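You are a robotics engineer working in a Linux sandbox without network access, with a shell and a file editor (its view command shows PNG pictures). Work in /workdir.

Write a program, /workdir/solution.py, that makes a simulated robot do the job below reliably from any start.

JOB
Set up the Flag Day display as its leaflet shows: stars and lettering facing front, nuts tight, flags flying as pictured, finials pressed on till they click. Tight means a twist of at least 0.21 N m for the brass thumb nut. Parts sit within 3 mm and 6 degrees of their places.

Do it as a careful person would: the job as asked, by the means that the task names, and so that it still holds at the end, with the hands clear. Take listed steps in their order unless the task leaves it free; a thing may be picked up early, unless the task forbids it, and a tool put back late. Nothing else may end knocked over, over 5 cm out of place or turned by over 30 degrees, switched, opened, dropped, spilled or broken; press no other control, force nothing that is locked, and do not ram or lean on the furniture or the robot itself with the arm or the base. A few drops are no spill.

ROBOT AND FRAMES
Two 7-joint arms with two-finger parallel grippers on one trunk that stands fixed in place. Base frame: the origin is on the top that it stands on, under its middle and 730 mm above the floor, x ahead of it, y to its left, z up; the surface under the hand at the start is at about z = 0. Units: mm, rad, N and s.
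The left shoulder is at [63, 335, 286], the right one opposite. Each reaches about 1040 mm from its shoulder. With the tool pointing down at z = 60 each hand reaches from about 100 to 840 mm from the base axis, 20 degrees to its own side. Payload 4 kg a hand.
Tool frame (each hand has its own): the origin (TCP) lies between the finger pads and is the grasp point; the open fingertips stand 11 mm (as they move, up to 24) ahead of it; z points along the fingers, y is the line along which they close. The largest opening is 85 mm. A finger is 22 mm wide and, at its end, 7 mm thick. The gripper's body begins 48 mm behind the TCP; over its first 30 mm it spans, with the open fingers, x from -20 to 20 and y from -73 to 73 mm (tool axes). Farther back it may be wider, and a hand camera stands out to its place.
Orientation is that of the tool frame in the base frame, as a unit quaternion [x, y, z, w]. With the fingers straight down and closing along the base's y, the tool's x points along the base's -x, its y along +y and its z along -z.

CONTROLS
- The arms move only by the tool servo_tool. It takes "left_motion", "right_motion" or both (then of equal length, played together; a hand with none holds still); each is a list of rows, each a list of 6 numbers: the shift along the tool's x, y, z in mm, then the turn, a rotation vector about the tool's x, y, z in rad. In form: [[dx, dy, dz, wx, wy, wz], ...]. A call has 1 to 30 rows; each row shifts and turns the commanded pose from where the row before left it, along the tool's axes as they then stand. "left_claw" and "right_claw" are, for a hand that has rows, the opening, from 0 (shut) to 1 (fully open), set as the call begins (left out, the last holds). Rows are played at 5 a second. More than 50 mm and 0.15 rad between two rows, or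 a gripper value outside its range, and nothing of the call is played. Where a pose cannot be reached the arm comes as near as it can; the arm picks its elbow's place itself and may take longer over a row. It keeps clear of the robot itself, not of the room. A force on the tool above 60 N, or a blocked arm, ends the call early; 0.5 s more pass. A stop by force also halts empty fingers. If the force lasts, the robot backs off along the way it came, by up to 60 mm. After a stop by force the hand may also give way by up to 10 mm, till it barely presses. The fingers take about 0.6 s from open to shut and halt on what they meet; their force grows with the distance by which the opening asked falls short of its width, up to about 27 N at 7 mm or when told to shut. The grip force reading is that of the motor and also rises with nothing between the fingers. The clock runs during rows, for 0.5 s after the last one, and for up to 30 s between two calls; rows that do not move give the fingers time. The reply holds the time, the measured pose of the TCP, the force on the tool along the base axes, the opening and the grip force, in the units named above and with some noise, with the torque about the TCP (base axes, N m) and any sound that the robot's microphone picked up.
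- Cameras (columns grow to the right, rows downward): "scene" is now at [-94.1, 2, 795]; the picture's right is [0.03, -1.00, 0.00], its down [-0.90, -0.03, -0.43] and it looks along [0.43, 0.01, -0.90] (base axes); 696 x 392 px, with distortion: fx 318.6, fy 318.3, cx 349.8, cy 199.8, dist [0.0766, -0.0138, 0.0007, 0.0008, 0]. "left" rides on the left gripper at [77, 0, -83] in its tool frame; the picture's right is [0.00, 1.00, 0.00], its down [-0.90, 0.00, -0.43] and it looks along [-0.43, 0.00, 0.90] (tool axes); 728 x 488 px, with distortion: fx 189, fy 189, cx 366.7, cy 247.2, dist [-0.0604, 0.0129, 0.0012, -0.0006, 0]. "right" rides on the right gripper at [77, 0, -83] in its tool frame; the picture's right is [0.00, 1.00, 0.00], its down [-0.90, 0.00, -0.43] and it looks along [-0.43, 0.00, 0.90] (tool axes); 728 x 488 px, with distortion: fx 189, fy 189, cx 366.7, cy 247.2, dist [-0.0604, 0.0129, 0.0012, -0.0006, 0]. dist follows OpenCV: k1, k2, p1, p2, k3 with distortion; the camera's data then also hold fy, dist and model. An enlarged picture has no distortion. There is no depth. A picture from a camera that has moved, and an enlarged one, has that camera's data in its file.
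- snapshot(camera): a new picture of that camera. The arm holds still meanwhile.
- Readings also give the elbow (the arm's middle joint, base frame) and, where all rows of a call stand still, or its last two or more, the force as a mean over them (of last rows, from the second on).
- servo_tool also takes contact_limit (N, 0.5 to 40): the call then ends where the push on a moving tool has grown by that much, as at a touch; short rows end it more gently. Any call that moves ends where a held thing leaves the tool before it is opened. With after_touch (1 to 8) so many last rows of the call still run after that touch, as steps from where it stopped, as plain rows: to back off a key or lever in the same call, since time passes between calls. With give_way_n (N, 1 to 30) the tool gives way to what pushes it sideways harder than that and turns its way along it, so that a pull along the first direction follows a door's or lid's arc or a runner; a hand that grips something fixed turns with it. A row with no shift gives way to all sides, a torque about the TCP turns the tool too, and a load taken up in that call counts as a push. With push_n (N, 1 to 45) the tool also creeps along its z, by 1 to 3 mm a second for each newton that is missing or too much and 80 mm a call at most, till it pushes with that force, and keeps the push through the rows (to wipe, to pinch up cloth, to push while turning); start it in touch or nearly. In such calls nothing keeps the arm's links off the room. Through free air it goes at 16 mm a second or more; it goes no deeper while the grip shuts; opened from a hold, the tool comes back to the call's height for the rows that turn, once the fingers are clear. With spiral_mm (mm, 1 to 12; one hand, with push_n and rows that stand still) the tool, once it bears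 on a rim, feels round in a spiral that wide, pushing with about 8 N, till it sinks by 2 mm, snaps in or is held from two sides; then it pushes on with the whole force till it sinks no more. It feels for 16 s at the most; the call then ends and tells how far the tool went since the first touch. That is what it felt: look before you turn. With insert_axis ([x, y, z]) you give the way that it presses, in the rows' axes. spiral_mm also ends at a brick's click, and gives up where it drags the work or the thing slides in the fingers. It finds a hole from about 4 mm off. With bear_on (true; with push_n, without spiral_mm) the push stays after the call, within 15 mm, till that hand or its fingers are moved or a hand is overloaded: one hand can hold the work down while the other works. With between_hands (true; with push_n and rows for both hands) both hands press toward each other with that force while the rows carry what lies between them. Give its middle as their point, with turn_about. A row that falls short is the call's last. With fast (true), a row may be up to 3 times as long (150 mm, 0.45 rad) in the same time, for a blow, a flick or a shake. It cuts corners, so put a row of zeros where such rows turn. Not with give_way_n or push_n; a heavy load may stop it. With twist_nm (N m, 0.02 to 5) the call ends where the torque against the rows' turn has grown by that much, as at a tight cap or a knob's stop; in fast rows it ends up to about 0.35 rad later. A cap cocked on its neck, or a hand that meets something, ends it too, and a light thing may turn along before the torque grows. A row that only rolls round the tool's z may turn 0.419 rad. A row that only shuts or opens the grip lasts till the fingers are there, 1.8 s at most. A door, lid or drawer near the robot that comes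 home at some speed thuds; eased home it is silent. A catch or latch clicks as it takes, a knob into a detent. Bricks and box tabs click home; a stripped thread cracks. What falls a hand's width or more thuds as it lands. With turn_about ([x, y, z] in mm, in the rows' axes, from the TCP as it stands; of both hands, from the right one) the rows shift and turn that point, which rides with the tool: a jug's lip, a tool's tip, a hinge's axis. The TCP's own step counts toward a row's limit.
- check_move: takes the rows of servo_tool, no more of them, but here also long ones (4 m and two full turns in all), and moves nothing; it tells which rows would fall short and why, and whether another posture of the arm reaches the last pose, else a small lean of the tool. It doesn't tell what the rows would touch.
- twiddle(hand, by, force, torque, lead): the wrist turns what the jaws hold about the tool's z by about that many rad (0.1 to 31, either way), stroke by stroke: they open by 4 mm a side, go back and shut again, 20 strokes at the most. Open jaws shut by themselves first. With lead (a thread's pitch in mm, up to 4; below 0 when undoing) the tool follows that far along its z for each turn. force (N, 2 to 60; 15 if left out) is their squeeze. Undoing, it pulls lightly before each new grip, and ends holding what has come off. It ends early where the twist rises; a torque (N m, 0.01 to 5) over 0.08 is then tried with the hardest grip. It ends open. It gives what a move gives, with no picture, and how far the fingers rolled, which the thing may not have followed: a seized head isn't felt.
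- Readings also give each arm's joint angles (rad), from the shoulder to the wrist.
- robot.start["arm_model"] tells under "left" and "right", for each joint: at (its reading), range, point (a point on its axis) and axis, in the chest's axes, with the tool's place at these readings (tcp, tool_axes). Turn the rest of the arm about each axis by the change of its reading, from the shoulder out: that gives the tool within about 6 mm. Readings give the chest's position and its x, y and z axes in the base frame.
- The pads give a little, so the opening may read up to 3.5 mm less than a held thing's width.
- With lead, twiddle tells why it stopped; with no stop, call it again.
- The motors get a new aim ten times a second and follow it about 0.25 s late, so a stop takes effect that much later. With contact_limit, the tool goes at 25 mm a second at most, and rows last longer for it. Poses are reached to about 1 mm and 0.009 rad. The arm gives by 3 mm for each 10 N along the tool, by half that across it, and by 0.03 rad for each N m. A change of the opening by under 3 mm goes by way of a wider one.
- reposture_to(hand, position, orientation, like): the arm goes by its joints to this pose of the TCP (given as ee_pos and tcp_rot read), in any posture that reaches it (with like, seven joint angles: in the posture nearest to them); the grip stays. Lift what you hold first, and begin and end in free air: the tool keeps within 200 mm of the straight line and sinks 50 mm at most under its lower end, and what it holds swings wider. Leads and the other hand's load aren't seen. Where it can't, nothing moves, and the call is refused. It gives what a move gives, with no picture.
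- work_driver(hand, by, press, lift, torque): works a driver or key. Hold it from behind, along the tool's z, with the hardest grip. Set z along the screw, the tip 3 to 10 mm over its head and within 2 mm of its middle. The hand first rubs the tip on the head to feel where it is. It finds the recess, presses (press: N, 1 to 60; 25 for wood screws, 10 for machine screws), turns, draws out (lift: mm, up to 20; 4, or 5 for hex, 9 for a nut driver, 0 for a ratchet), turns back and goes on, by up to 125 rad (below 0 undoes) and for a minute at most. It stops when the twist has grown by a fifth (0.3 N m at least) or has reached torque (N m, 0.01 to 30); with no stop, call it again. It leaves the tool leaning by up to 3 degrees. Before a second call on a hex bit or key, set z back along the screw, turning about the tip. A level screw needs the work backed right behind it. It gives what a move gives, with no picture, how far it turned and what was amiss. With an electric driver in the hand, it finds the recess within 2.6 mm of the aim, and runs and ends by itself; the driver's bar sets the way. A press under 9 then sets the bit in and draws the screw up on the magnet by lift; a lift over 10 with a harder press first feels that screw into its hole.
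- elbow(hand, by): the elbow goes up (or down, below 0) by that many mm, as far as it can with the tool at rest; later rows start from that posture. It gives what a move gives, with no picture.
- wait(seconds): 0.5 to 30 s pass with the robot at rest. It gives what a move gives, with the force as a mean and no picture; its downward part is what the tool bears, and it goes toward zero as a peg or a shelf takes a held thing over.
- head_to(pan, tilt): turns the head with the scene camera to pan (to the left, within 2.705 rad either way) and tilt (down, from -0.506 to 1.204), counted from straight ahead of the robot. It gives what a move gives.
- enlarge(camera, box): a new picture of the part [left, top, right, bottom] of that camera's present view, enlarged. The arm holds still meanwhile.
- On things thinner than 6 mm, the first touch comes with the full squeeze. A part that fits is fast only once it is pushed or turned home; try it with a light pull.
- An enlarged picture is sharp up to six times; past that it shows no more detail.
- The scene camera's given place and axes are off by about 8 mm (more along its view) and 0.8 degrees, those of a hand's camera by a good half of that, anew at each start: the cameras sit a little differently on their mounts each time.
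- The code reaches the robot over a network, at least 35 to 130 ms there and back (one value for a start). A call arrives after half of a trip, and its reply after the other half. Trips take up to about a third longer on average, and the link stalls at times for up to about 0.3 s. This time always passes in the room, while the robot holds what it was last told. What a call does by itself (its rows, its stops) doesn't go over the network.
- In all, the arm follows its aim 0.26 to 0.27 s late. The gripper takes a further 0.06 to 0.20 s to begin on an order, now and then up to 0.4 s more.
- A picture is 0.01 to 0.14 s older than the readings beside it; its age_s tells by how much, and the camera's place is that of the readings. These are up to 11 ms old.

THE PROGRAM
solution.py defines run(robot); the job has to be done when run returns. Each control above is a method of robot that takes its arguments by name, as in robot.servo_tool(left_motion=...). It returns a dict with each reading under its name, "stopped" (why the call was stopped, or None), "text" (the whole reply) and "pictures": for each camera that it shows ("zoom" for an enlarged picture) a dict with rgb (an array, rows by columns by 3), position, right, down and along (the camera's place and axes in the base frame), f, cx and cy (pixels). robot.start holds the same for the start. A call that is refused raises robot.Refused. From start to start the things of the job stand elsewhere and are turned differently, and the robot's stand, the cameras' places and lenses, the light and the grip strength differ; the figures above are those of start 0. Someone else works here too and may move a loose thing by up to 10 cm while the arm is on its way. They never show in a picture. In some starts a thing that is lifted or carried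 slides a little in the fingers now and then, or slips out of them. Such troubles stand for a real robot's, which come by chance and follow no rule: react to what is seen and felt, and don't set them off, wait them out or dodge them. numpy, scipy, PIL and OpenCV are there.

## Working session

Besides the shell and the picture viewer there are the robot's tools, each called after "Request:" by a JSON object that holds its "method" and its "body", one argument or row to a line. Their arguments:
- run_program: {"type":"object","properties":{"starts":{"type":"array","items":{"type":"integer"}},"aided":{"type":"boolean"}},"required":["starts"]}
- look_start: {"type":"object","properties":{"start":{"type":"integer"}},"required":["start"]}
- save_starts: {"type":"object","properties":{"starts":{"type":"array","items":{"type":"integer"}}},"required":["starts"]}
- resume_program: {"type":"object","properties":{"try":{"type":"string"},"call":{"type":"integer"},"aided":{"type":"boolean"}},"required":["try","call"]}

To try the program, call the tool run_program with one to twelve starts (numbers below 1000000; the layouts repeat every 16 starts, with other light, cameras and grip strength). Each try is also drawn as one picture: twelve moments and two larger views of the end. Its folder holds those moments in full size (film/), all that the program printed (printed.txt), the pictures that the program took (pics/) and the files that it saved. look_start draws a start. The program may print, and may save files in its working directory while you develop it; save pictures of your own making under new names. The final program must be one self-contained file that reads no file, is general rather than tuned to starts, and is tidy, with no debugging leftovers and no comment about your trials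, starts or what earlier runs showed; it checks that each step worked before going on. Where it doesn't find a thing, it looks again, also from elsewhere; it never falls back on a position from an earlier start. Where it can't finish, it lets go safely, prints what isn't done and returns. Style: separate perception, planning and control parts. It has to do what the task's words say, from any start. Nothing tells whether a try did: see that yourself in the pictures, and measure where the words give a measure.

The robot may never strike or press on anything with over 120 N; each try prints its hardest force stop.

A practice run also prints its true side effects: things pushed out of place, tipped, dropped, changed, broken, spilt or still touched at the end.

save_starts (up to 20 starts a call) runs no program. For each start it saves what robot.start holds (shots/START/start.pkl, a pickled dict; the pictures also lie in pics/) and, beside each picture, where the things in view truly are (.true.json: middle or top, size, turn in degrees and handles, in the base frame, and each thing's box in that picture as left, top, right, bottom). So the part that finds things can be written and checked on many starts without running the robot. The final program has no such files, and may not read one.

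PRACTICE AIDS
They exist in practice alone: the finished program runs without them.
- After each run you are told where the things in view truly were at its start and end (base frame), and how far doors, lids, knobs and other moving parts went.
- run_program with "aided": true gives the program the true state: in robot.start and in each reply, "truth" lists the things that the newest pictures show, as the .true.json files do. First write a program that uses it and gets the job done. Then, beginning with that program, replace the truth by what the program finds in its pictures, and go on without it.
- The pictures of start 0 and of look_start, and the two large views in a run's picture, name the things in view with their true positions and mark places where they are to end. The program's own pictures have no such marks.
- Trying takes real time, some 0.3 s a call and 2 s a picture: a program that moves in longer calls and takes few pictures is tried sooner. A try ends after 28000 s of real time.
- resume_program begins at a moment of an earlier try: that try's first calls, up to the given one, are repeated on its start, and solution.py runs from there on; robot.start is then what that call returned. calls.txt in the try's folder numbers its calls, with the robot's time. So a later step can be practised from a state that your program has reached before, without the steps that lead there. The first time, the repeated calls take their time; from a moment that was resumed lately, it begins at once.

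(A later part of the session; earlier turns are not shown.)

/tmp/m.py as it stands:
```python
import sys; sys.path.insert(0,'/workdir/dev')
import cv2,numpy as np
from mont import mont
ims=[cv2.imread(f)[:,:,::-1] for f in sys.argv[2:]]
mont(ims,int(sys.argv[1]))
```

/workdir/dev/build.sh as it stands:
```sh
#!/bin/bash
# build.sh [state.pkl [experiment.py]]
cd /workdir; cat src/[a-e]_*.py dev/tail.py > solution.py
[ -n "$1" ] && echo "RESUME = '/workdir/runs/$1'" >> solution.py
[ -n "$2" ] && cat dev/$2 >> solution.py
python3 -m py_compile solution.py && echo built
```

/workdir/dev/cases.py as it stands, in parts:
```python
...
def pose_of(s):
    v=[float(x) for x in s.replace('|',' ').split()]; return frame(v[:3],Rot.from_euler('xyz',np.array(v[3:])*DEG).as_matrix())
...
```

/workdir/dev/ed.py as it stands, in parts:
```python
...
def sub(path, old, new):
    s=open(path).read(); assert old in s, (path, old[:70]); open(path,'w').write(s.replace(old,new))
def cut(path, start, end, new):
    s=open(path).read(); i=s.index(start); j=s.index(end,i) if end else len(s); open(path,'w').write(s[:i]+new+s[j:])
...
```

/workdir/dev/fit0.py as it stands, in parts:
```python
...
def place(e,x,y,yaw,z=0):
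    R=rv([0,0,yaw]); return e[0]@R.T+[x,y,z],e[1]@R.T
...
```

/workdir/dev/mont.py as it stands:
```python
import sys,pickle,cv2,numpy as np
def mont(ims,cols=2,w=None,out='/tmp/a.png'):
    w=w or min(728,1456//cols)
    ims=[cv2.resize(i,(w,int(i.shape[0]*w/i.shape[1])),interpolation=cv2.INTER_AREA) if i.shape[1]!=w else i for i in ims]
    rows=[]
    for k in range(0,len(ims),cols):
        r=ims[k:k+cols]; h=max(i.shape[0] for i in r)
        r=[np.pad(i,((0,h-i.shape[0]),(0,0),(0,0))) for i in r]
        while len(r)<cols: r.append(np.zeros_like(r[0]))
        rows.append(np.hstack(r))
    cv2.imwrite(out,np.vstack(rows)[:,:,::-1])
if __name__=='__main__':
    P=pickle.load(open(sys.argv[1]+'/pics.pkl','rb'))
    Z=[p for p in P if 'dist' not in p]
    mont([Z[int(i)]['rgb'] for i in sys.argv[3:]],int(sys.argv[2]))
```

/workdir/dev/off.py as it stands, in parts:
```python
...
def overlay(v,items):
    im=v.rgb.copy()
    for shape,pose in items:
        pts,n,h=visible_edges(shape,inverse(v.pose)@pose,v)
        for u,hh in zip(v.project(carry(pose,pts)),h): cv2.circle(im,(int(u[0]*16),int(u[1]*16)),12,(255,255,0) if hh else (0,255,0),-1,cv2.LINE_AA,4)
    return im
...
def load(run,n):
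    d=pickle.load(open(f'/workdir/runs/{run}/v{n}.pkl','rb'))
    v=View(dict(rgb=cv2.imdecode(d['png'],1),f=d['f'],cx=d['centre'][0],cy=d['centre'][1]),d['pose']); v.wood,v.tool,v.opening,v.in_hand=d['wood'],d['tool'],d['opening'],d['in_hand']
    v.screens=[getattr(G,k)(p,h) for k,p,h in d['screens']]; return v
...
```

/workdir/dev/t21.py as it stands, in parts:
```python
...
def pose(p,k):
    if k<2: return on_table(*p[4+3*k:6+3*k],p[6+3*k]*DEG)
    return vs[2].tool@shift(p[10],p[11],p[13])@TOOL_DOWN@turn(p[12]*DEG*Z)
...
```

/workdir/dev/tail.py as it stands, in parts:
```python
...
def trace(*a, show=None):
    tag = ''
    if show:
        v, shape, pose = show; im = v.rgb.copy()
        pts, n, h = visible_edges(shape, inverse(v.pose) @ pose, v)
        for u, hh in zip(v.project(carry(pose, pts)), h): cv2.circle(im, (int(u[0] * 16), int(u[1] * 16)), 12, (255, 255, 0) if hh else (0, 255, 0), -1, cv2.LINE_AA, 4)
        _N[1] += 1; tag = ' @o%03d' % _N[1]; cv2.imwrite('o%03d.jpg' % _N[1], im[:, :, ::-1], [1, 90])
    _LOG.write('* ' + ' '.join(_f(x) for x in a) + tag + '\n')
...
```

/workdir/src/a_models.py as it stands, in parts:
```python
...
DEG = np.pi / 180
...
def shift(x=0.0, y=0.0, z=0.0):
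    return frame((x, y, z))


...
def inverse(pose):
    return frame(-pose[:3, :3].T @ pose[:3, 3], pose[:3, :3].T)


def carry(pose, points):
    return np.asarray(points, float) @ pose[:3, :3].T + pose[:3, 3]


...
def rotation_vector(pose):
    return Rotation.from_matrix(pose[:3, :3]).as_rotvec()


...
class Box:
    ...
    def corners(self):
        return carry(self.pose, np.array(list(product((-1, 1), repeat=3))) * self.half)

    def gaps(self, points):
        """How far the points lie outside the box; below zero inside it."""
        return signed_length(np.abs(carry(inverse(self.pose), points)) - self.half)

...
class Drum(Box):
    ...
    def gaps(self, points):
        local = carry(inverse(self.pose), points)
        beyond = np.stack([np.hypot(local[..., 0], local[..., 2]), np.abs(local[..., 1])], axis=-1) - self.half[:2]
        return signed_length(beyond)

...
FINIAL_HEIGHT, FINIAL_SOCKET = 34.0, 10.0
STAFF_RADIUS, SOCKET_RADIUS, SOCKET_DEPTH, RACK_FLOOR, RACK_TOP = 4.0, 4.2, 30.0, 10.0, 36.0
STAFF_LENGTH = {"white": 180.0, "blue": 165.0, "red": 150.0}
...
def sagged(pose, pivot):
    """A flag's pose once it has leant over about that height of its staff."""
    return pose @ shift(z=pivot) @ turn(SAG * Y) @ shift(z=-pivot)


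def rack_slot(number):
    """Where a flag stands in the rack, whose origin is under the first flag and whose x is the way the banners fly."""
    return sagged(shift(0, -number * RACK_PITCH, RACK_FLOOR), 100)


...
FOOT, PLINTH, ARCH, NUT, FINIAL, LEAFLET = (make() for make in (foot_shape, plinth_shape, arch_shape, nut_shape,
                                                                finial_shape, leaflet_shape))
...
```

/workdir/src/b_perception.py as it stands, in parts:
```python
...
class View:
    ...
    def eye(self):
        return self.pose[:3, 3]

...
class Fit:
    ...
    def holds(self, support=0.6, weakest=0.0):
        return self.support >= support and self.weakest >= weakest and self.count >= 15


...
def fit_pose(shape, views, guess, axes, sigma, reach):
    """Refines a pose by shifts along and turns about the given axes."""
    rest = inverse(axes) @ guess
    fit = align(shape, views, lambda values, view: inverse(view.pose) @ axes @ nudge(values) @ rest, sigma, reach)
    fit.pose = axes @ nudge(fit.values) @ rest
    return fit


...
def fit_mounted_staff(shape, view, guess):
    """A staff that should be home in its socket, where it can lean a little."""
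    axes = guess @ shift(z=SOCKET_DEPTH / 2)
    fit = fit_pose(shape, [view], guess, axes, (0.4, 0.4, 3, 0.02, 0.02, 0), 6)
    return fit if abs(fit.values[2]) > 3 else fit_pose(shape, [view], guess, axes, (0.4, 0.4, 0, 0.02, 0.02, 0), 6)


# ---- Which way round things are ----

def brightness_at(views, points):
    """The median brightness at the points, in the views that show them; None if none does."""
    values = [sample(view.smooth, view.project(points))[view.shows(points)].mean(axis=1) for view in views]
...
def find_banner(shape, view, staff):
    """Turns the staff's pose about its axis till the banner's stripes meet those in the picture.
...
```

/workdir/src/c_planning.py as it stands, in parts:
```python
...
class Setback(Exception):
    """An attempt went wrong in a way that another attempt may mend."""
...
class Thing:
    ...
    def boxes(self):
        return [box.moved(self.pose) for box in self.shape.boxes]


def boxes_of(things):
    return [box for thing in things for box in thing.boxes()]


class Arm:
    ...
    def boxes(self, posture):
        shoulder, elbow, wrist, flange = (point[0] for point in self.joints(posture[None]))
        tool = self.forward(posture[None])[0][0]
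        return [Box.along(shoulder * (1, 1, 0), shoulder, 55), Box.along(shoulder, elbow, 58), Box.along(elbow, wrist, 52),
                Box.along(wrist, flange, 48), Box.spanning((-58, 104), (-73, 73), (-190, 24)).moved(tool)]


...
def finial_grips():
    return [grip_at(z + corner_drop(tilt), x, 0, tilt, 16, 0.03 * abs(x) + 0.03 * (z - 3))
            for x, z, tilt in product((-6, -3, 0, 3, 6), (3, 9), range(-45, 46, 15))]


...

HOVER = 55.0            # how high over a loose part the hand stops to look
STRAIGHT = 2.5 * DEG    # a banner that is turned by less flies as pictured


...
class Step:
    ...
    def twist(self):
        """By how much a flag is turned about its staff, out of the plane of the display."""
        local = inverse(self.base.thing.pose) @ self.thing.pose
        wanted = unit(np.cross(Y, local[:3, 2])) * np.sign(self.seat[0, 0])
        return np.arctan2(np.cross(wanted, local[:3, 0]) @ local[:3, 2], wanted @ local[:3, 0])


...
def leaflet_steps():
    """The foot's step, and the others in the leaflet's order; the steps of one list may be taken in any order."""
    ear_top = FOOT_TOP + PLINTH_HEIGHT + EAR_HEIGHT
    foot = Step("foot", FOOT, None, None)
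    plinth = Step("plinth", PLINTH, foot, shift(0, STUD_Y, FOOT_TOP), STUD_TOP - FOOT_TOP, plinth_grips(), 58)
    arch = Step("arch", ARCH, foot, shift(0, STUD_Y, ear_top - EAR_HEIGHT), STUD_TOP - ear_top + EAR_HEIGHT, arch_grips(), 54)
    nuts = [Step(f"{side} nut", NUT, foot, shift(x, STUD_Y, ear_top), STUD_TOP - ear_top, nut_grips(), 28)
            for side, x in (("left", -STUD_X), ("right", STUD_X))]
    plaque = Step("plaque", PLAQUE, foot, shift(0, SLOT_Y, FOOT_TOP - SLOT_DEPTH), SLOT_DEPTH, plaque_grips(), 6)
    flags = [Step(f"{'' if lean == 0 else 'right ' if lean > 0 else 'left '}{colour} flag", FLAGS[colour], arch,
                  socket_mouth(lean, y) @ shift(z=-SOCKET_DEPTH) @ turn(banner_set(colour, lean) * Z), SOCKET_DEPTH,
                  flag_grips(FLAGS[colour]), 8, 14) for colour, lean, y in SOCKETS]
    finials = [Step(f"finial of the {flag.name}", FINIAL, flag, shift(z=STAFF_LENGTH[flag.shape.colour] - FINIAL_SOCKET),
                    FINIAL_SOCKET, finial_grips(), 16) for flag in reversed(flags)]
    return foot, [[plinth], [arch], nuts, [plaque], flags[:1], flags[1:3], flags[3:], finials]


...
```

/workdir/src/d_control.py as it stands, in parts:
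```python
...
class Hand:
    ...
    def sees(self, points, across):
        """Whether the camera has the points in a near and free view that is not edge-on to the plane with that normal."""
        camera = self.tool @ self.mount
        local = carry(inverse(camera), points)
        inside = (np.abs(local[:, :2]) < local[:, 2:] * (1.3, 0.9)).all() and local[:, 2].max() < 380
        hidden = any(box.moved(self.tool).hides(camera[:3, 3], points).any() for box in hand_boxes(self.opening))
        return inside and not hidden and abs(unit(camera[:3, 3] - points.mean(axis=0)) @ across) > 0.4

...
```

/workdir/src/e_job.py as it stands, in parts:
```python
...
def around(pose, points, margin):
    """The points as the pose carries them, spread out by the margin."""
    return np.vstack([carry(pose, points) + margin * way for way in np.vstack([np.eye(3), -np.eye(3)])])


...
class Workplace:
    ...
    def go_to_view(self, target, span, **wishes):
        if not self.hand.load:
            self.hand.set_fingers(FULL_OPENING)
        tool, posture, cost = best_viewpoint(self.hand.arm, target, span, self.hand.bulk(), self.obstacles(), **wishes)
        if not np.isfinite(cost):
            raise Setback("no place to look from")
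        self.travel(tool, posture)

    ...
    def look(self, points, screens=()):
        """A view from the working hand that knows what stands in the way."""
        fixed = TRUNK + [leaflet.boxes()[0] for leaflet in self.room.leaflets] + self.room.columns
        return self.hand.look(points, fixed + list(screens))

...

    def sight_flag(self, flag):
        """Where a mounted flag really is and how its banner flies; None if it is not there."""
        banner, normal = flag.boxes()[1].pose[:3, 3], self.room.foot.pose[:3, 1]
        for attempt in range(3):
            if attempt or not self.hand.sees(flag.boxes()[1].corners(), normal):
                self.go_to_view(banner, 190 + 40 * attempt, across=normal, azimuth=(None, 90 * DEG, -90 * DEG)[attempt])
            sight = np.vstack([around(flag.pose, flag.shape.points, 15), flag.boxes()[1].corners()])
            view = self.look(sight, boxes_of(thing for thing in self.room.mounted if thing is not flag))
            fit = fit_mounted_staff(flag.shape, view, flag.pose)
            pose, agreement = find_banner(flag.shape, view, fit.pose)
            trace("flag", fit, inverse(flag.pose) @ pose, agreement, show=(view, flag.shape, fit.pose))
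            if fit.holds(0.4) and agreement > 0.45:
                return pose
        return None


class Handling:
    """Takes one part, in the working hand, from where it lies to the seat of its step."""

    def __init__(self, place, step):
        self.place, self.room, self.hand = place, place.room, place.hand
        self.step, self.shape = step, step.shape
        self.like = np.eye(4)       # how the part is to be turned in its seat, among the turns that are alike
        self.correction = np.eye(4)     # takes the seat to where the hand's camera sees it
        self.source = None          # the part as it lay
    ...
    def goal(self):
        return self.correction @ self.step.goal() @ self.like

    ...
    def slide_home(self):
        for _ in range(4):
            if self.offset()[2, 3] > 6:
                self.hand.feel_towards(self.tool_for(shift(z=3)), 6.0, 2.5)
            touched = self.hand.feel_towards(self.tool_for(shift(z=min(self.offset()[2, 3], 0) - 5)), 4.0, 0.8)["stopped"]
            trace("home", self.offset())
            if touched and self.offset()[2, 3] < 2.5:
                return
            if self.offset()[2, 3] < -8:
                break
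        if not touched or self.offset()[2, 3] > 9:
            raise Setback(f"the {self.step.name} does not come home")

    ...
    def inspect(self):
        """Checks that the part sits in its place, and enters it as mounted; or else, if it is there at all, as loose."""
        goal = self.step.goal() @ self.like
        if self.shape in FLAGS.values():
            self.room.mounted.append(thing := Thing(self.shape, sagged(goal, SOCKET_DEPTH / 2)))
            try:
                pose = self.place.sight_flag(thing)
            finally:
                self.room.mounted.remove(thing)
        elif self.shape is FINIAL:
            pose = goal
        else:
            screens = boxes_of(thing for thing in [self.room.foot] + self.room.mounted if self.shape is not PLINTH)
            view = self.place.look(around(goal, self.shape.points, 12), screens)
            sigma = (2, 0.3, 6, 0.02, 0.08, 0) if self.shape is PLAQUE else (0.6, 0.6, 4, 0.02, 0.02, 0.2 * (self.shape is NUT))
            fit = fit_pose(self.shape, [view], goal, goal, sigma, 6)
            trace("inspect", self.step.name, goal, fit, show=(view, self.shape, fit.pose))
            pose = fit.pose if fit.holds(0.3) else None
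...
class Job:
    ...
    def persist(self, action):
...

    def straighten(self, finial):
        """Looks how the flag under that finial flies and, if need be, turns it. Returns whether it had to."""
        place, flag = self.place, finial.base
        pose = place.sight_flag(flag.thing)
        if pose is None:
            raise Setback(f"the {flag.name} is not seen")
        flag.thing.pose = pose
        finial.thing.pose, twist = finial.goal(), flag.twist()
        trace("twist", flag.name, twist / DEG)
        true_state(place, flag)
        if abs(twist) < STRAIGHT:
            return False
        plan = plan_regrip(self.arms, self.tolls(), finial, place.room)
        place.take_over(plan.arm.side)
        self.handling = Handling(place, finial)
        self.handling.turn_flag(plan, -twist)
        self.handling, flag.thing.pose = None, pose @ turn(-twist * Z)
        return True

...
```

```bash
cd /workdir/dev; cat cases.py; cat off.py; cat sum.sh; ls ../runs/032_start10 | grep -v '^v[0-9]\|^o[0-9]\|^state' ; grep -h 'twist \|^\* flag' ../runs/032_start10/log.txt | cut -c1-210 | tail -42
```

```text
from off import *
import re,os
from scipy.spatial.transform import Rotation as Rot
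def pose_of(s):
    v=[float(x) for x in s.replace('|',' ').split()]; return frame(v[:3],Rot.from_euler('xyz',np.array(v[3:])*DEG).as_matrix())
def cases(prefixes=('030','031')):
    out=[]
    for d in sorted(d for p in prefixes for d in glob.glob(f'/workdir/runs/{p}_*')):
        run=d.split('/')[-1]; foot,stages=leaflet_steps(); steps={s.name:s for st in stages for s in st}; cal={}; n=0; side='right'; step=None; first={}
        for l in open(d+'/log.txt'):
            if m:=re.match(r"(\d+) enlar \{'(\w+)'",l): n=int(m[1]); side=m[2]
            elif m:=re.match(r'\* calibrated <(.*?)>',l): cal[side]=pose_of(m[1])
            elif m:=re.match(r'\* plan (.*) (left|right) [\d.]+ <(.*?)>',l): step=steps[m[1]]; grip=pose_of(m[3]); first={}
            elif m:=re.match(r'\* (in hand|base|pick|inspect|flag) ',l):
                if step is None: continue
                k=first[m[1]]=first.get(m[1],-1)+1
                foot.thing=Thing(FOOT,cal[side])
                for s in steps.values():
                    g=s.goal(); s.thing=Thing(s.shape,sagged(g,15) if s.shape in FLAGS.values() else g)
                pm=re.search(r'<(.*?)>',l)
                out.append(types.SimpleNamespace(run=run,n=n,kind=m[1],k=k,step=step,side=side,base=step.base.thing.pose,goal=step.thing.pose,line=l,pose=pm and pose_of(pm[1]),grip=grip,
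                    sup=float(re.search(r'sup ([\d.]+)',l)[1]),name='%s:%d %s'%(run[1:].replace('_start','/'),n,step.name.replace('finial of the','F'))))
    return out
if __name__=='__main__':
    from collections import Counter
    print(Counter((c.kind,c.step.shape.name,c.k==0) for c in cases()))
import sys,pickle,glob,time,types
G=types.ModuleType('G'); sys.modules['G']=G
exec(compile(''.join(open(f).read() for f in sorted(glob.glob('/workdir/src/[a-e]_*.py'))),'src','exec'),G.__dict__)
from G import *
from mont import mont
np.set_printoptions(precision=2,suppress=True,linewidth=200)
def overlay(v,items):
    im=v.rgb.copy()
    for shape,pose in items:
        pts,n,h=visible_edges(shape,inverse(v.pose)@pose,v)
        for u,hh in zip(v.project(carry(pose,pts)),h): cv2.circle(im,(int(u[0]*16),int(u[1]*16)),12,(255,255,0) if hh else (0,255,0),-1,cv2.LINE_AA,4)
    return im
def show(T): return '(%.2f %.2f %.2f yaw %.2f tilt %.2f)'%(*T[:3,3],heading(T)/DEG,np.arccos(min(1,abs(T[2,2])))/DEG)
G.trace=lambda *a,**k: None
G.checkpoint=G.trace
def load(run,n):
    d=pickle.load(open(f'/workdir/runs/{run}/v{n}.pkl','rb'))
    v=View(dict(rgb=cv2.imdecode(d['png'],1),f=d['f'],cx=d['centre'][0],cy=d['centre'][1]),d['pose']); v.wood,v.tool,v.opening,v.in_hand=d['wood'],d['tool'],d['opening'],d['in_hand']
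    v.screens=[getattr(G,k)(p,h) for k,p,h in d['screens']]; return v
import json
def pic(path):
    d=json.load(open(path+'.json')); d['rgb']=cv2.imread(path+'.png')[:,:,::-1]; return d
#!/bin/bash
# sum.sh RUNPREFIX : a short account of each try
for d in /workdir/runs/$1_*; do echo "== $(basename $d) $(tail -1 $d/log.txt)"
awk '/^[0-9]+ /{n=$1} /^\* plan /{if(p)printf "%s:%d ",p,k; p=substr($0,8); sub(/ <.*/,"",p); gsub(/finial of the/,"F",p); gsub(/ flag/,"",p); gsub(/left/,"l",p); gsub(/right/,"r",p); gsub(/ /,"_",p); k=0} /^\* enter/{k++} /SETBACK|setback|STOPPED|MISPLACED|REFUSED|Error|heard=(thud|[^s])|searched in hand/{m=substr($0,1,110); sub(/searched in hand.*/,"searched",m); sub(/setback while seating/,"sb",m); sub(/REFUSED.*/,"REFUSED",m); if(m!=last && ++c<14) printf "\n !%s[%s] %s ", n, p, m; last=m} /^\* twist /{printf "t%s ", $NF} END{printf "%s:%d\n",p,k}' $d/log.txt; done
calls.txt
film
film.png
log.txt
pics
printed.txt
solution.py
* flag fit[sup 0.99/0.97 n 139 v [-0.2   0.29  0.  ] mr [-7.6 24.7  0. ] sd [0.27 0.29 0.  ]] <-0.57 0.17 0.01 | -0.35 1.44 3.50> 0.92 @o038
* flag fit[sup 0.96/0.57 n 120 v [0.06 0.01 0.  ] mr [ 7.7 -5.2  0. ] sd [0.22 0.33 0.  ]] <0.14 0.13 0.00 | 0.44 -0.30 0.50> 0.94 @o042
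* flag fit[sup 0.99/0.98 n 131 v [-0.77 -0.41  0.  ] mr [9.4 2.2 0. ] sd [0.2  0.36 0.  ]] <-0.80 -0.27 0.00 | 0.54 0.14 -1.50> 0.98 @o063
* twist left red flag -1.00
* flag fit[sup 0.98/0.97 n 121 v [-0.12  0.14  0.  ] mr [ 5.7 11.2  0. ] sd [0.3  0.28 0.  ]] <-0.29 0.22 0.00 | 0.31 0.65 -1.50> 0.97 @o064
* twist right red flag 2.00
* flag fit[sup 0.91/0.83 n 119 v [-1.2  -0.15  0.  ] mr [15.7 -0.7  0. ] sd [0.1 0.4 0. ]] <-1.19 0.08 0.00 | 0.90 -0.05 0.50> 0.88 @o065
* twist left blue flag 1.50
* flag fit[sup 0.97/0.95 n 112 v [ 0.66 -0.21  0.  ] mr [-19.7   0.7   0. ] sd [0.14 0.38 0.  ]] <0.65 -0.51 0.00 | -1.13 0.06 1.00> 0.95 @o066
* twist right blue flag 2.50
* flag fit[sup 0.95/0.89 n 127 v [0.95 0.09 0.  ] mr [-23.8  -0.    0. ] sd [0.07 0.4  0.  ]] <0.95 -0.27 0.00 | -1.35 0.18 7.50> 0.95 @o067
* twist white flag 10.00
* flag fit[sup 0.98/0.97 n 127 v [-0.2  -0.13  0.  ] mr [6.7 4.5 0. ] sd [0.21 0.35 0.  ]] <-0.27 -0.03 0.00 | 0.38 0.26 0.00> 0.98 @o068
* twist left red flag -1.00
* flag fit[sup 0.99/0.98 n 122 v [ 0.05 -0.04  0.  ] mr [-3.9  3.7  0. ] sd [0.29 0.29 0.  ]] <-0.01 -0.10 0.00 | -0.22 0.21 0.50> 0.96 @o069
* twist right red flag 2.50
* flag fit[sup 0.92/0.87 n 124 v [-0.11 -0.03  0.  ] mr [13.5  3.3  0. ] sd [0.1 0.4 0. ]] <-0.16 0.17 0.00 | 0.78 0.16 2.50> 0.79 @o070
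* twist left blue flag 4.01
* flag fit[sup 0.96/0.91 n 112 v [ 0.09 -0.04  0.  ] mr [-6.   1.3  0. ] sd [0.15 0.37 0.  ]] <0.08 -0.13 0.00 | -0.35 0.08 -0.00> 0.96 @o071
* twist right blue flag 2.50
* flag fit[sup 0.91/0.81 n 126 v [0.1  0.03 0.  ] mr [-16.2  -6.7   0. ] sd [0.08 0.4  0.  ]] <0.20 -0.21 0.00 | -0.92 -0.39 -0.50> 0.94 @o072
* twist white flag -0.49
* flag fit[sup 0.98/0.97 n 128 v [0.27 0.14 0.  ] mr [7.2 4.1 0. ] sd [0.21 0.35 0.  ]] <0.21 0.25 0.00 | 0.41 0.24 -0.50> 0.98 @o073
* twist left red flag -1.49
* flag fit[sup 0.97/0.97 n 120 v [ 0.02 -0.01  0.  ] mr [-5.5 -0.3  0. ] sd [0.27 0.3  0.  ]] <0.03 -0.10 0.00 | -0.32 -0.01 0.50> 0.96 @o074
* twist right red flag 0.50
* flag fit[sup 0.95/0.89 n 125 v [ 0.21 -0.01  0.  ] mr [22.1 -2.   0. ] sd [0.1 0.4 0. ]] <0.24 0.32 0.00 | 1.27 -0.06 -2.50> 0.94 @o075
* twist left blue flag -2.50
* flag fit[sup 0.96/0.91 n 112 v [-0.32  0.11  0.  ] mr [-2.7  1.3  0. ] sd [0.15 0.37 0.  ]] <-0.34 0.07 0.00 | -0.15 0.08 -0.00> 0.96 @o076
* twist right blue flag 2.50
* flag fit[sup 0.95/0.90 n 134 v [-0.22 -0.03  0.  ] mr [-6.7 -0.5  0. ] sd [0.08 0.4  0.  ]] <-0.22 -0.13 0.00 | -0.38 -0.02 1.00> 0.95 @o077
* twist white flag 0.51
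* flag fit[sup 0.96/0.96 n 127 v [-0.26 -0.16  0.  ] mr [3.7 2.  0. ] sd [0.21 0.35 0.  ]] <-0.29 -0.10 0.00 | 0.21 0.11 0.00> 0.99 @o078
* twist left red flag -1.49
* flag fit[sup 0.94/0.92 n 117 v [ 0.39 -0.36  0.  ] mr [-3.4  3.1  0. ] sd [0.28 0.29 0.  ]] <0.34 -0.41 0.00 | -0.19 0.18 1.00> 0.95 @o079
* twist right red flag 1.50
* flag fit[sup 0.88/0.79 n 119 v [-0.01 -0.02  0.  ] mr [9.6 1.6 0. ] sd [0.1 0.4 0. ]] <-0.03 0.13 0.00 | 0.55 0.07 2.00> 0.89 @o080
* twist left blue flag 2.01
* flag fit[sup 0.98/0.97 n 115 v [ 0.33 -0.14  0.  ] mr [-1.3 -0.1  0. ] sd [0.15 0.37 0.  ]] <0.33 -0.15 0.00 | -0.07 -0.00 0.50> 0.97 @o081
* twist right blue flag 3.00
* flag fit[sup 0.91/0.84 n 129 v [0.12 0.01 0.  ] mr [-2.6 -0.8  0. ] sd [0.08 0.4  0.  ]] <0.13 -0.03 0.00 | -0.15 -0.04 -0.50> 0.95 @o082
* twist white flag 0.02
```

```bash
cd /workdir/runs; grep -c 'truth' 03*/log.txt | tr '\n' ' '; echo; grep -A3 'twist white' 031_start6/log.txt | cut -c1-420 | head -8; for d in 03*; do echo $d $(grep -c '^\* twist ' $d/log.txt); done | tr '\n' ';'
```

```text
030_start1/log.txt:39 030_start2/log.txt:7 030_start4/log.txt:10 030_start5/log.txt:20 031_start11/log.txt:12 031_start15/log.txt:4 031_start35/log.txt:9 031_start6/log.txt:5 032_start10/log.txt:0 032_start12/log.txt:0 032_start8/log.txt:0 032_start9/log.txt:0 
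030_start1 10;030_start2 0;030_start4 0;030_start5 0;031_start11 0;031_start15 0;031_start35 0;031_start6 0;032_start10 20;032_start12 10;032_start8 20;032_start9 10;
```

```bash
cd /workdir/dev; cat > t40.py <<'E'
from cases import *
import sys
for d in sorted(glob.glob('/workdir/runs/%s_*'%sys.argv[1])):
    run=d.split('/')[-1]; L=open(d+'/log.txt').read().split('\n'); cal={}; res={}; ims=[]
    foot,stages=leaflet_steps(); steps={s.name:s for st in stages for s in st}
    for i,l in enumerate(L):
        if m:=re.match(r"(\d+) enlar \{'(\w+)'",l): n=int(m[1]); side=m[2]
        elif m:=re.match(r'\* calibrated <(.*?)>',l): cal[side]=pose_of(m[1]); lastcal=cal[side]
        elif m:=re.match(r'\* twist (.*) (\S+)$',l):
            foot.thing=Thing(FOOT,lastcal); steps['arch'].thing=Thing(ARCH,steps['arch'].goal()); st=steps[m[1]]
            guess=sagged(st.goal(),15); v=load(run,n)
            top=shift(z=STAFF_LENGTH[st.shape.colour]-FINIAL_SOCKET); axes=guess@shift(z=15)
            a=fit_mounted_staff(st.shape,v,guess); pa,ga=find_banner(st.shape,v,a.pose); st.thing=Thing(st.shape,pa); ta=st.twist()/DEG
            scr=v.screens; v.screens=[b for b in scr if b.gaps(carry(guess@top,17*Z))>3]
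            f=fit_pose(FINIAL,[v],guess@top,axes,(0.3,0.3,0,0.02,0.02,0),7); v.screens=scr
            start=f.pose@inverse(top)
            b=fit_pose(st.shape,[v],start,f.pose@shift(z=17),(0.1,0.1,0,0.005,0.005,0),2)
            pb,gb=find_banner(st.shape,v,b.pose); st.thing=Thing(st.shape,pb); tb=st.twist()/DEG
            loc=carry(inverse(guess),v.eye)
            res.setdefault(m[1],[]).append('%d old%s nom%.1f(%.2f) fin%.1f(%.2f) s%.2f/%.2f lean%s'%(n,m[2],ta,ga,tb,gb,f.support,b.support,np.round(rotation_vector(inverse(guess)@b.pose)[:2]/DEG,1)))
            ims.append(overlay(v,[(FINIAL,f.pose),(st.shape,b.pose)]))
    print(run)
    for k,r in res.items(): print('  ',k); [print('      ',x) for x in r]
    if len(sys.argv)>2 and sys.argv[2] in run: 
        for k,im in enumerate(ims[:6]): cv2.imwrite('/tmp/f%d.png'%k,im[:,:,::-1])
E
python3 t40.py 032 start10 | head -70
```

```text
032_start10
   left red flag
       407 old-1.00 nom-1.0(0.98) fin-1.0(0.97) s0.87/0.98 lean[-0.5 -0.5]
       427 old-1.00 nom-1.0(0.98) fin-1.0(0.97) s0.85/0.98 lean[-0.4 -0.4]
       456 old-1.49 nom-1.5(0.98) fin-1.0(0.97) s0.79/0.96 lean[-0.4 -0.4]
       474 old-1.49 nom-1.0(0.98) fin-1.0(0.98) s0.84/0.95 lean[-0.3 -0.3]
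   right red flag
       409 old2.00 nom2.0(0.97) fin2.0(0.98) s0.95/0.98 lean[0.5 0.4]
       429 old2.50 nom2.5(0.97) fin2.5(0.97) s0.92/0.97 lean[0.5 0.4]
       458 old0.50 nom0.5(0.98) fin0.0(0.98) s0.87/1.00 lean[0.1 0.4]
       476 old1.50 nom1.0(0.96) fin1.0(0.96) s0.84/0.97 lean[-0.1  0.6]
   left blue flag
       411 old1.50 nom2.0(0.88) fin-0.5(0.88) s0.97/0.91 lean[-0.7 -0.1]
       442 old4.01 nom1.5(0.88) fin-0.0(0.87) s0.94/0.91 lean[-0.7 -0.1]
       460 old-2.50 nom-4.0(0.84) fin-2.0(0.93) s0.95/0.95 lean[ 1.8 -0.1]
       478 old2.01 nom-1.0(0.86) fin-0.5(0.90) s0.98/0.86 lean[ 1.5 -0. ]
   right blue flag
       413 old2.50 nom2.5(0.96) fin2.0(0.95) s0.92/0.96 lean[-0.7 -0.1]
       452 old2.50 nom2.5(0.96) fin2.5(0.95) s0.86/0.96 lean[-0.7 -0.2]
       470 old2.50 nom2.0(0.95) fin2.5(0.95) s0.90/0.96 lean[-0.9 -0.1]
       480 old3.00 nom4.5(0.85) fin2.5(0.96) s0.90/0.98 lean[-0.9 -0.1]
   white flag
       415 old10.00 nom10.0(0.95) fin9.0(0.97) s0.77/0.94 lean[-1.8 -0. ]
       454 old-0.49 nom0.5(0.91) fin-0.5(0.92) s0.83/0.92 lean[-1.8 -0.3]
       472 old0.51 nom-0.5(0.75) fin0.0(0.92) s0.83/0.94 lean[-1.8 -0.3]
       490 old0.02 nom-0.5(0.75) fin-0.5(0.92) s0.86/0.95 lean[-1.8 -0.3]
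032_start12
   left red flag
       401 old2.50 nom2.5(0.99) fin3.0(0.98) s0.91/1.00 lean[ 0.6 -0.4]
       420 old2.50 nom3.0(0.99) fin2.5(0.98) s0.92/0.99 lean[ 0.5 -0.5]
   right red flag
       403 old-2.00 nom-2.0(0.99) fin-1.5(0.99) s1.00/0.96 lean[-1.3  0.7]
       422 old-1.51 nom-2.0(0.99) fin-0.5(0.97) s0.97/0.99 lean[-1.6  1. ]
   left blue flag
       405 old-6.50 nom-6.5(0.94) fin-7.0(0.92) s0.94/0.95 lean[-0.2 -0.2]
       424 old1.00 nom0.5(0.88) fin0.5(0.86) s0.98/0.94 lean[ 0.6 -0.2]
   right blue flag
       416 old1.50 nom1.5(0.94) fin2.0(0.95) s0.84/0.97 lean[-1.  0.]
       426 old1.49 nom1.5(0.95) fin2.0(0.95) s0.90/0.98 lean[-1.  0.]
   white flag
       418 old1.50 nom1.0(0.94) fin1.5(0.92) s0.94/0.92 lean[ 0.5 -0.2]
       428 old1.50 nom1.5(0.93) fin1.5(0.92) s0.96/0.97 lean[ 0.3 -0.2]
032_start8
   left red flag
       450 old1.50 nom1.5(0.99) fin1.5(0.99) s0.91/1.00 lean[-0.2 -0.2]
       478 old1.50 nom1.5(0.99) fin1.5(0.99) s0.91/0.97 lean[-0.2 -0.2]
       500 old1.50 nom1.5(0.99) fin1.5(0.99) s0.89/0.97 lean[-0.3 -0.2]
       518 old1.01 nom1.5(0.99) fin1.5(0.99) s0.91/0.98 lean[-0.1 -0.1]
   right red flag
       452 old2.00 nom2.0(0.98) fin2.0(0.99) s0.87/0.99 lean[ 0.9 -0.1]
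       480 old3.01 nom3.0(0.98) fin2.5(0.99) s0.85/1.00 lean[ 1.1 -0.3]
       502 old-1.00 nom-1.0(0.98) fin-1.0(0.99) s0.94/0.99 lean[ 0.8 -0. ]
       520 old-0.00 nom0.0(0.98) fin-0.5(0.98) s0.89/0.97 lean[0.1 0.5]
   left blue flag
       454 old-3.50 nom-3.5(0.94) fin-3.5(0.92) s0.96/0.96 lean[ 0.4 -0. ]
       494 old1.00 nom0.5(0.91) fin0.5(0.91) s0.93/0.97 lean[ 1.5 -0. ]
       504 old1.51 nom-0.5(0.86) fin0.5(0.91) s0.96/0.93 lean[1.6 0. ]
       522 old-0.48 nom1.5(0.74) fin0.0(0.90) s0.93/0.92 lean[1.6 0. ]
   right blue flag
       464 old2.00 nom2.0(0.96) fin2.5(0.95) s0.96/0.96 lean[-0.3 -0.1]
       496 old2.00 nom1.5(0.95) fin2.0(0.94) s0.93/0.97 lean[-0.3 -0.1]
       506 old2.99 nom1.5(0.94) fin2.0(0.94) s0.93/0.95 lean[-0.3 -0.1]
       524 old-0.00 nom-0.5(0.92) fin-1.0(0.90) s0.89/0.94 lean[-0.2 -0.2]
   white flag
       466 old3.00 nom3.0(0.95) fin3.0(0.95) s0.95/0.97 lean[-0.8 -0.4]
       498 old0.50 nom0.0(0.94) fin-0.5(0.93) s0.93/0.97 lean[-0.7 -0.4]
       516 old0.50 nom-0.0(0.76) fin0.5(0.93) s0.93/0.96 lean[-0.7 -0.4]
       526 old0.50 nom1.5(0.89) fin0.0(0.93) s0.94/0.95 lean[-0.8 -0.4]
032_start9
   left red flag
```

```bash
cd /workdir/dev; cat ed.py; cat > /tmp/e.py <<'E'
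from ed import *
sub(B,'''

# ---- Which way round things are ----
''','''

def fit_crowned_staff(shape, view, guess):
    """A mounted staff by the finial on it, which tells better how it leans. Returns the fits of both."""
    seat = finial_seat(shape.colour)
    finial = fit_pose(FINIAL, [view], guess @ seat, guess @ shift(z=SOCKET_DEPTH / 2), (0.3, 0.3, 0, 0.02, 0.02, 0), 7)
    axes = finial.pose @ shift(z=FINIAL_HEIGHT / 2)
    return fit_pose(shape, [view], finial.pose @ inverse(seat), axes, (0.1, 0.1, 0, 0.005, 0.005, 0), 2), finial


# ---- Which way round things are ----
''')
sub(A,'''def rack_slot(number):''','''def finial_seat(colour):
    """Where a finial sits, in the frame of the flag of that colour."""
    return shift(z=STAFF_LENGTH[colour] - FINIAL_SOCKET)


def rack_slot(number):''')
sub(C,'''FINIAL, flag, shift(z=STAFF_LENGTH[flag.shape.colour] - FINIAL_SOCKET),
                    FINIAL_SOCKET, finial_grips(), 16) for''','''FINIAL, flag, finial_seat(flag.shape.colour), FINIAL_SOCKET, finial_grips(), 16)
               for''')
sub(C,'''STRAIGHT = 2.5 * DEG    # a banner that is turned by less flies as pictured
''','''STRAIGHT = np.array([1.75, 2.75, 3.25, 4.0]) * DEG      # how far a banner may be turned, from one last look to the next
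''')
sub(C,'''HOVER = 55.0            # how high''','''HOVER = 55.0        # how high''')
cut(J,'''    def sight_flag(self, flag):''','''class Handling:''','''    def sight_flag(self, step, finial=None):
        """Where the flag of that step really is and how its banner flies; None if it, or the finial on it, is not there."""
        flag = Thing(step.shape, sagged(step.goal(), SOCKET_DEPTH / 2))
        banner, normal = flag.boxes()[1], self.room.foot.pose[:3, 1]
        top = carry(flag.pose @ finial_seat(flag.shape.colour), FINIAL.points)
        screens = boxes_of(thing for thing in self.room.mounted if thing not in (step.thing, finial))
        for attempt in range(3):
            if attempt or not self.hand.sees(np.vstack([banner.corners(), top]), normal):
                self.go_to_view(banner.pose[:3, 3], 190 + 40 * attempt, across=normal, azimuth=(None, 90 * DEG, -90 * DEG)[attempt])
            view = self.look(np.vstack([around(flag.pose, flag.shape.points, 15), around(np.eye(4), top, 8), banner.corners()]), screens)
            fits = fit_crowned_staff(flag.shape, view, flag.pose) if finial else [fit_mounted_staff(flag.shape, view, flag.pose)]
            pose, agreement = find_banner(flag.shape, view, fits[0].pose)
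            trace("flag", *fits, inverse(flag.pose) @ pose, agreement, show=(view, flag.shape, fits[0].pose))
            if all(fit.holds(0.4) for fit in fits) and agreement > 0.45:
                return pose
        return None


''')
sub(J,'''            self.room.mounted.append(thing := Thing(self.shape, sagged(goal, SOCKET_DEPTH / 2)))
            try:
                pose = self.place.sight_flag(thing)
            finally:
                self.room.mounted.remove(thing)
''','''            self.step.thing = Thing(self.shape, sagged(goal, SOCKET_DEPTH / 2))
            self.room.mounted.append(self.step.thing)
            try:
                pose = self.place.sight_flag(self.step)
            finally:
                self.room.mounted.pop()
                self.step.thing = None
''')
sub(J,'''        for _ in range(4):
            if not any([self.persist(lambda: self.straighten(finial)) for finial in self.stages[-1]]):''','''        for tolerance in STRAIGHT:
            if not any([self.persist(lambda: self.straighten(finial, tolerance)) for finial in self.stages[-1]]):''')
sub(J,'''    def straighten(self, finial):''','''    def straighten(self, finial, tolerance):''')
sub(J,'''place.sight_flag(flag.thing)
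        if pose is None:
            raise Setback(f"the {flag.name} is not seen")''','''place.sight_flag(flag, finial.thing)
        if pose is None:
            raise Setback(f"the {flag.name} is not seen with its finial")''')
sub(J,'''abs(twist) < STRAIGHT:''','''abs(twist) < tolerance:''')
E
PYTHONPATH=. python3 /tmp/e.py; grep -n 'class Handling' ../src/e_job.py; ./build.sh; grep -n -B12 -A12 'plinth does not come home' ../runs/032_start8/log.txt | cut -c1-220
```

```text
import os; os.chdir('/workdir')
def sub(path, old, new):
    s=open(path).read(); assert old in s, (path, old[:70]); open(path,'w').write(s.replace(old,new))
def cut(path, start, end, new):
    s=open(path).read(); i=s.index(start); j=s.index(end,i) if end else len(s); open(path,'w').write(s[:i]+new+s[j:])
A,B,C,D,J=[f'src/{n}.py' for n in ('a_models','b_perception','c_planning','d_control','e_job')]
TAIL='dev/tail.py'
214:class Handling:
built
100-41 servo {lim: 6.0} 11r[6.25 0.15 23.9] r t96 p[350.6 -39.0 63.3] F[0.6 -1.1 1.8] w58.0 g36  row 5 (right) TOUCH
101-42 servo {lim: 4.0} 29r[7.03 0.11 26.86] r t97 p[350.6 -38.8 63.3] F[0.6 0.5 1.8] w58.0 g37  row 3 (right) TOUCH
102-* home <0.67 -0.25 22.79 | -0.09 0.20 0.11>
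103-43 servo {lim: 6.0} 9r[5.0 0.12 19.12] r t98 p[350.5 -38.8 63.3] F[-0.1 0.2 -1.1] w58.0 g36  row 3 (right) TOUCH
104-44 servo {lim: 4.0} 29r[7.03 0.11 26.86] r t99 p[350.5 -38.8 63.1] F[-1.0 -0.4 0.7] w58.0 g36  row 2 (right) TOUCH
105-* home <0.70 -0.12 22.58 | -0.01 0.11 0.02>
106-45 servo {lim: 6.0} 9r[4.95 0.12 18.92] r t101 p[350.6 -39.0 54.4] F[-0.6 0.2 -0.2] w58.0 g37  row 6 (right) TOUCH
107-46 servo {lim: 4.0} 25r[4.75 0.06 18.15] r t102 p[350.6 -39.1 54.3] F[-0.1 0.1 1.0] w58.0 g36  row 4 (right) TOUCH
108-* home <0.57 -0.19 13.75 | 0.07 -0.29 0.01>
109-47 servo {lim: 6.0} 6r[2.72 0.07 10.41] r t104 p[350.6 -39.0 54.2] F[-0.2 0.4 0.2] w58.0 g36  row 3 (right) TOUCH
110-48 servo {lim: 4.0} 25r[4.75 0.06 18.15] r t105 p[350.6 -39.0 54.2] F[0.3 0.7 0.6] w58.0 g36  row 4 (right) TOUCH
111-* home <0.60 -0.19 13.67 | 0.07 -0.13 0.01>
112:* setback while seating: the plinth does not come home
113-49 servo {lim: 10.0} 10r[-10.77 0.05 -41.15] r t108 p[350.6 -39.5 97.7] F[-0.8 0.1 -1.2] w58.0 g36 
114-50 servo  2r[0.12 0.24 -0.02] r t109 p[350.6 -39.6 97.5] F[0.5 0.3 -0.4] w58.0 g36 
115-51 enlar {'right' 'box': [79 0 633 371]}
116-* in hand <0.86 -0.18 0.36 | -0.35 -4.48 -0.03> fit[sup 1.00/0.99 n 212 v [0.08 0.11 0.45] mr [ 6.2 78.1 -0.8] sd [0.07 0.08 0.23]] @o004
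117-52 servo  2r[1.03 -0.05 0.47] r t110 p[350.6 -38.7 96.7] F[0.5 -0.3 -0.6] w58.0 g37 
118-53 enlar {'right' 'box': [78 0 619 362]}
119-* in hand <-0.03 -0.02 -0.03 | -0.38 -0.01 0.03> fit[sup 0.99/0.99 n 216 v [ 0.04 -0.06 -0.02] mr [6.6 0.2 0.5] sd [0.06 0.07 0.09]] @o005
120-54 enlar {'right' 'box': [105 0 558 303]}
121-* base [-0.0, 0.09, 0.0] fit[sup 1.00/1.00 n 74 v [-0.    0.09  0.  ] mr [0.  0.  0.4] sd [1.  0.3 0. ]] @o006
122-# checkpoint 54
123-55 servo {lim: 4.0} 5r[5.61 0.35 16.02] r t112 p[350.6 -38.5 79.4] F[-0.9 0.3 -0.6] w58.0 g36 
124-56 servo {lim: 3.0} 18r[3.77 0.13 10.86] r t116 p[351.0 -38.0 68.6] F[-0.3 -0.6 -1.2] w58.0 g37 
--
126-57 servo {lim: 6.0} 11r[8.35 0.43 23.24] r t118 p[350.6 -38.2 53.7] F[0.6 -0.3 0.1] w58.0 g36  row 9 (right) TOUCH
127-58 servo {lim: 4.0} 25r[6.3 0.28 17.78] r t120 p[350.6 -38.1 53.7] F[0.6 -0.7 0.3] w58.0 g36  row 3 (right) TOUCH
128-* home <0.22 0.26 13.85 | -0.10 -0.18 -0.15>
129-59 servo {lim: 6.0} 6r[3.68 0.19 10.23] r t121 p[350.6 -38.1 53.6] F[0.1 -0.9 -0.8] w58.0 g37  row 3 (right) TOUCH
130-60 servo {lim: 4.0} 25r[6.3 0.28 17.78] r t122 p[350.6 -38.0 53.6] F[-0.5 -0.6 0.1] w58.0 g36  row 3 (right) TOUCH
131-* home <0.22 0.29 13.77 | -0.01 0.07 -0.08>
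132-61 servo {lim: 6.0} 6r[3.65 0.19 10.15] r t124 p[350.7 -38.1 53.5] F[-0.1 -1.8 -0.6] w58.0 g37  row 3 (right) TOUCH
133-62 servo {lim: 4.0} 25r[6.2 0.28 17.51] r t125 p[350.6 -38.1 53.5] F[0.1 -1.0 1.2] w58.0 g36  row 4 (right) TOUCH
134-* home <0.12 0.29 13.67 | -0.01 0.07 -0.08>
135-63 servo {lim: 6.0} 6r[3.58 0.18 9.95] r t126 p[350.6 -38.1 53.5] F[0.0 -1.0 0.7] w58.0 g36  row 3 (right) TOUCH
136-64 servo {lim: 4.0} 25r[6.2 0.28 17.51] r t128 p[350.6 -38.0 53.5] F[-0.2 0.1 0.2] w58.0 g37  row 4 (right) TOUCH
137-* home <0.22 0.29 13.67 | -0.01 0.07 -0.08>
138:* setback while seating: the plinth does not come home
139-65 servo {lim: 10.0} 10r[-13.95 -0.5 -40.17] r t130 p[349.9 -38.0 96.0] F[0.0 -0.2 -1.3] w58.0 g36 
140-66 servo  3r[-9.56 -1.28 -28.49] r t132 p[349.0 -37.5 126.5] F[1.0 -0.6 -1.2] w58.0 g37 
141-67 repos  r t134 p[338.2 -98.8 317.3] F[-0.4 -0.3 -0.5] w58.0 g37 dq0.04 
142-68 enlar {'right' 'box': [167 5 557 267]}
143-69 repos  r t145 p[338.0 11.0 317.2] F[0.5 0.6 -0.8] w58.0 g37 dq0.02 
144-70 enlar {'right' 'box': [168 7 558 268]}
145-* display <0.00 0.00 0.00 | 0.00 0.00 0.00> fit[sup 0.00/0.00 n 0 v [0. 0. 0.] mr [0. 0. 0.] sd [30. 30.  0.]] @o007
146-REFUSED reposture_to {'hand': 'right', 'position': [350.78245920738397, -38.25835696264332, 126.03193258529603], 'like': [0.9207978221789023, 0.6461198535488027, 0.0, 1.6277679712460018, 0.1990030161257382, 1.1573185
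147-71 servo  30r[11.73 -0.25 197.16] r t152 p[351.2 -37.5 125.6] F[0.6 0.6 -1.4] w58.0 g37 
148-72 servo  1r0 r t153 p[350.9 -38.1 125.7] F[0.0 -0.1 -0.6] w58.0 g36 
149-73 servo  2r[9.84 0.36 28.34] r t154 p[351.3 -38.2 95.9] F[0.1 -0.6 -0.5] w58.0 g37 
150-74 enlar {'right' 'box': [78 0 619 362]}
```

```bash
cd /workdir/runs/032_start8; sed -n '78,100p;150,185p' log.txt | cut -c1-200; python3 /tmp/m.py 2 o003.jpg o004.jpg o006.jpg o007.jpg
```

```text
* finial <203.55 37.95 0.00 | 0.00 0.00 0.00> 30
* plaque <463.06 -26.39 5.00 | 0.00 0.00 -66.47> 56
# checkpoint 27
* plan plinth right 0.35 <4.97 -0.00 22.88 | 180.00 15.00 -0.00>
28 servo {claw: 0.82} 2r0 r t70 p[210.2 8.8 246.7] F[-0.3 0.4 -0.3] w69.9 g0 
29 repos  r t73 p[266.5 169.4 75.6] F[-0.3 -0.9 -0.3] w69.9 g0 dq0.01 
30 enlar {'right' 'box': [147 38 576 326]}
* pick plinth <247.70 170.79 0.00 | 0.00 0.00 -2.29> fit[sup 1.00/1.00 n 213 v [0.04 0.06 0.  ] mr [0.  0.  0.3] sd [0.04 0.05 0.  ]] @o001
31 servo {lim: 6.0} 12r[0.03 -0.08 54.99] r t76 p[252.7 170.8 22.4] F[-0.2 -0.1 0.2] w69.9 g0 
32 servo {claw: 0.0} 3r0 r t78 p[252.9 170.5 22.7] F[-0.3 -0.8 1.4] w58.0 g37 
33 servo  3r[-3.62 0.0 -13.52] r t80 p[252.9 170.7 36.3] F[-1.0 -0.9 -0.8] w58.0 g36 
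34 servo  3r[-15.2 -0.0 -57.45] r t82 p[252.5 171.4 96.4] F[-0.3 -0.5 -0.4] w58.0 g37 
35 repos  r t87 p[349.7 -39.4 126.3] F[-1.4 0.3 -0.6] w58.0 g37 dq0.03 
36 servo  2r[7.76 0.01 28.98] r t88 p[349.8 -38.9 96.1] F[0.1 0.1 -1.1] w58.0 g37 
37 enlar {'right' 'box': [82 0 636 371]}
* in hand <0.62 0.49 0.00 | 0.06 0.33 -0.07> fit[sup 0.99/0.99 n 190 v [-0.69 -0.47 -0.01] mr [-1.1 -5.8 -1.1] sd [0.09 0.09 0.1 ]] @o002
38 enlar {'right' 'box': [105 0 571 312]}
* base [0.12, -0.17, 0.0] fit[sup 1.00/1.00 n 70 v [ 0.12 -0.17  0.  ] mr [ 0.   0.  -0.3] sd [0.11 0.31 0.  ]] @o003
# checkpoint 38
39 servo {lim: 4.0} 5r[3.51 0.28 16.63] r t90 p[350.1 -39.3 79.7] F[-0.2 -0.2 -1.1] w58.0 g36 
40 servo {lim: 3.0} 18r[2.91 -0.01 11.13] r t94 p[350.5 -39.6 68.6] F[0.3 0.2 -1.3] w58.0 g37 
* enter [0.0, 0.0] <-0.01 -0.35 28.07 | -0.08 -0.12 0.11>
41 servo {lim: 6.0} 11r[6.25 0.15 23.9] r t96 p[350.6 -39.0 63.3] F[0.6 -1.1 1.8] w58.0 g36  row 5 (right) TOUCH
74 enlar {'right' 'box': [78 0 619 362]}
* in hand <0.98 -0.14 0.32 | -0.36 -4.66 -0.02> fit[sup 0.95/0.86 n 219 v [-0.04  0.07  0.44] mr [ 6.5 81.3 -0.1] sd [0.04 0.07 0.25]] @o008
75 servo  2r[-9.73 0.15 -28.24] r t156 p[351.5 -37.1 126.4] F[0.2 -0.8 0.0] w58.0 g36 
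76 repos  r t158 p[350.9 -37.1 125.5] F[-0.7 -0.5 -0.5] w58.0 g37 dq0.02 
77 servo  2r[12.11 0.55 27.44] r t159 p[350.9 -37.4 94.8] F[0.6 -0.3 -1.5] w58.0 g37 
78 enlar {'right' 'box': [0 0 692 464]}
* in hand <-0.10 0.01 -0.01 | -0.32 -0.03 0.00> fit[sup 0.94/0.93 n 170 v [ 0.1  -0.07 -0.01] mr [5.6 0.5 0. ] sd [0.08 0.1  0.1 ]] @o009
79 enlar {'right' 'box': [98 0 540 296]}
* base [0.0, 0.0, 0.0] fit[sup 0.00/0.00 n 0 v [0. 0. 0.] mr [0. 0. 0.] sd [1. 1. 0.]] @o010
80 servo  2r[-11.84 -0.45 -27.06] r t161 p[351.0 -36.6 124.8] F[0.5 -0.4 -0.3] w58.0 g37 
81 repos  r t163 p[337.7 -99.1 316.7] F[-0.4 0.1 -0.7] w58.0 g36 dq0.06 
82 enlar {'right' 'box': [167 6 557 267]}
83 repos  r t174 p[338.0 11.6 317.5] F[0.4 -0.3 -0.7] w58.0 g37 dq0.01 
84 enlar {'right' 'box': [167 4 559 267]}
* display <0.00 0.00 0.00 | 0.00 0.00 0.00> fit[sup 0.00/0.00 n 0 v [0. 0. 0.] mr [0. 0. 0.] sd [30. 30.  0.]] @o011
REFUSED reposture_to {'hand': 'right', 'position': [350.92809292412795, -37.39000746052207, 125.25789902403045], 'like': [0.9427224097110501, 0.7018113968922528, 0.0, 1.5533477341892654, 0.22119476655
85 servo  30r[15.66 -3.44 198.08] r t181 p[351.4 -37.2 124.8] F[0.2 0.1 -0.8] w58.0 g36 
86 servo  1r0 r t182 p[351.2 -37.3 125.5] F[-0.5 -0.2 -0.9] w58.0 g36 
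87 servo  2r[12.12 0.72 27.43] r t183 p[351.1 -38.2 95.0] F[0.9 0.6 -0.8] w58.0 g37 
88 enlar {'right' 'box': [0 0 692 464]}
* in hand <0.01 0.00 -0.01 | -0.12 -0.00 -0.01> fit[sup 0.96/0.95 n 172 v [-0.01 -0.03 -0.01] mr [ 2.1  0.  -0.2] sd [0.07 0.1  0.1 ]] @o012
89 enlar {'right' 'box': [98 0 539 295]}
* base [0.0, 0.0, 0.0] fit[sup 0.00/0.00 n 0 v [0. 0. 0.] mr [0. 0. 0.] sd [1. 1. 0.]] @o013
# checkpoint 89
90 servo {lim: 4.0} 5r[6.86 0.46 15.54] r t185 p[351.6 -38.0 78.3] F[0.4 0.6 -0.7] w58.0 g36 
91 servo {lim: 3.0} 18r[4.65 0.3 10.52] r t189 p[350.9 -37.6 67.1] F[0.0 0.7 -0.6] w58.0 g36 
* enter [0.0, 0.0] <-0.27 0.06 28.06 | -0.09 0.18 -0.14>
92 servo {lim: 6.0} 11r[9.86 0.61 22.64] r t192 p[350.5 -37.2 41.5] F[-0.7 1.0 0.2] w58.0 g36 
93 servo {lim: 4.0} 11r[3.23 0.21 7.31] r t193 p[350.5 -37.1 41.0] F[0.1 0.3 0.9] w58.0 g37  row 5 (right) TOUCH
* home <0.35 0.38 1.95 | -0.25 0.18 -0.11>
94 servo {claw: 0.74} 2r0 r t195 p[350.2 -38.0 41.1] F[0.1 0.1 0.0] w63.7 g0 
95 servo  6r[-22.22 -1.42 -50.29] r t196 p[350.8 -37.4 97.1] F[0.0 0.6 0.0] w63.7 g0 
96 enlar {'right' 'box': [139 0 589 301]}
* inspect plinth <349.75 -43.82 17.80 | 0.00 0.00 88.07> fit[sup 1.00/1.00 n 206 v [0.1  0.19 0.15] mr [3.3 2.1 0. ] sd [0.1  0.07 0.35]] @o014
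# checkpoint 96
* plan arch right 0.14 <4.16 0.00 41.56 | 180.00 -12.00 180.00>
```

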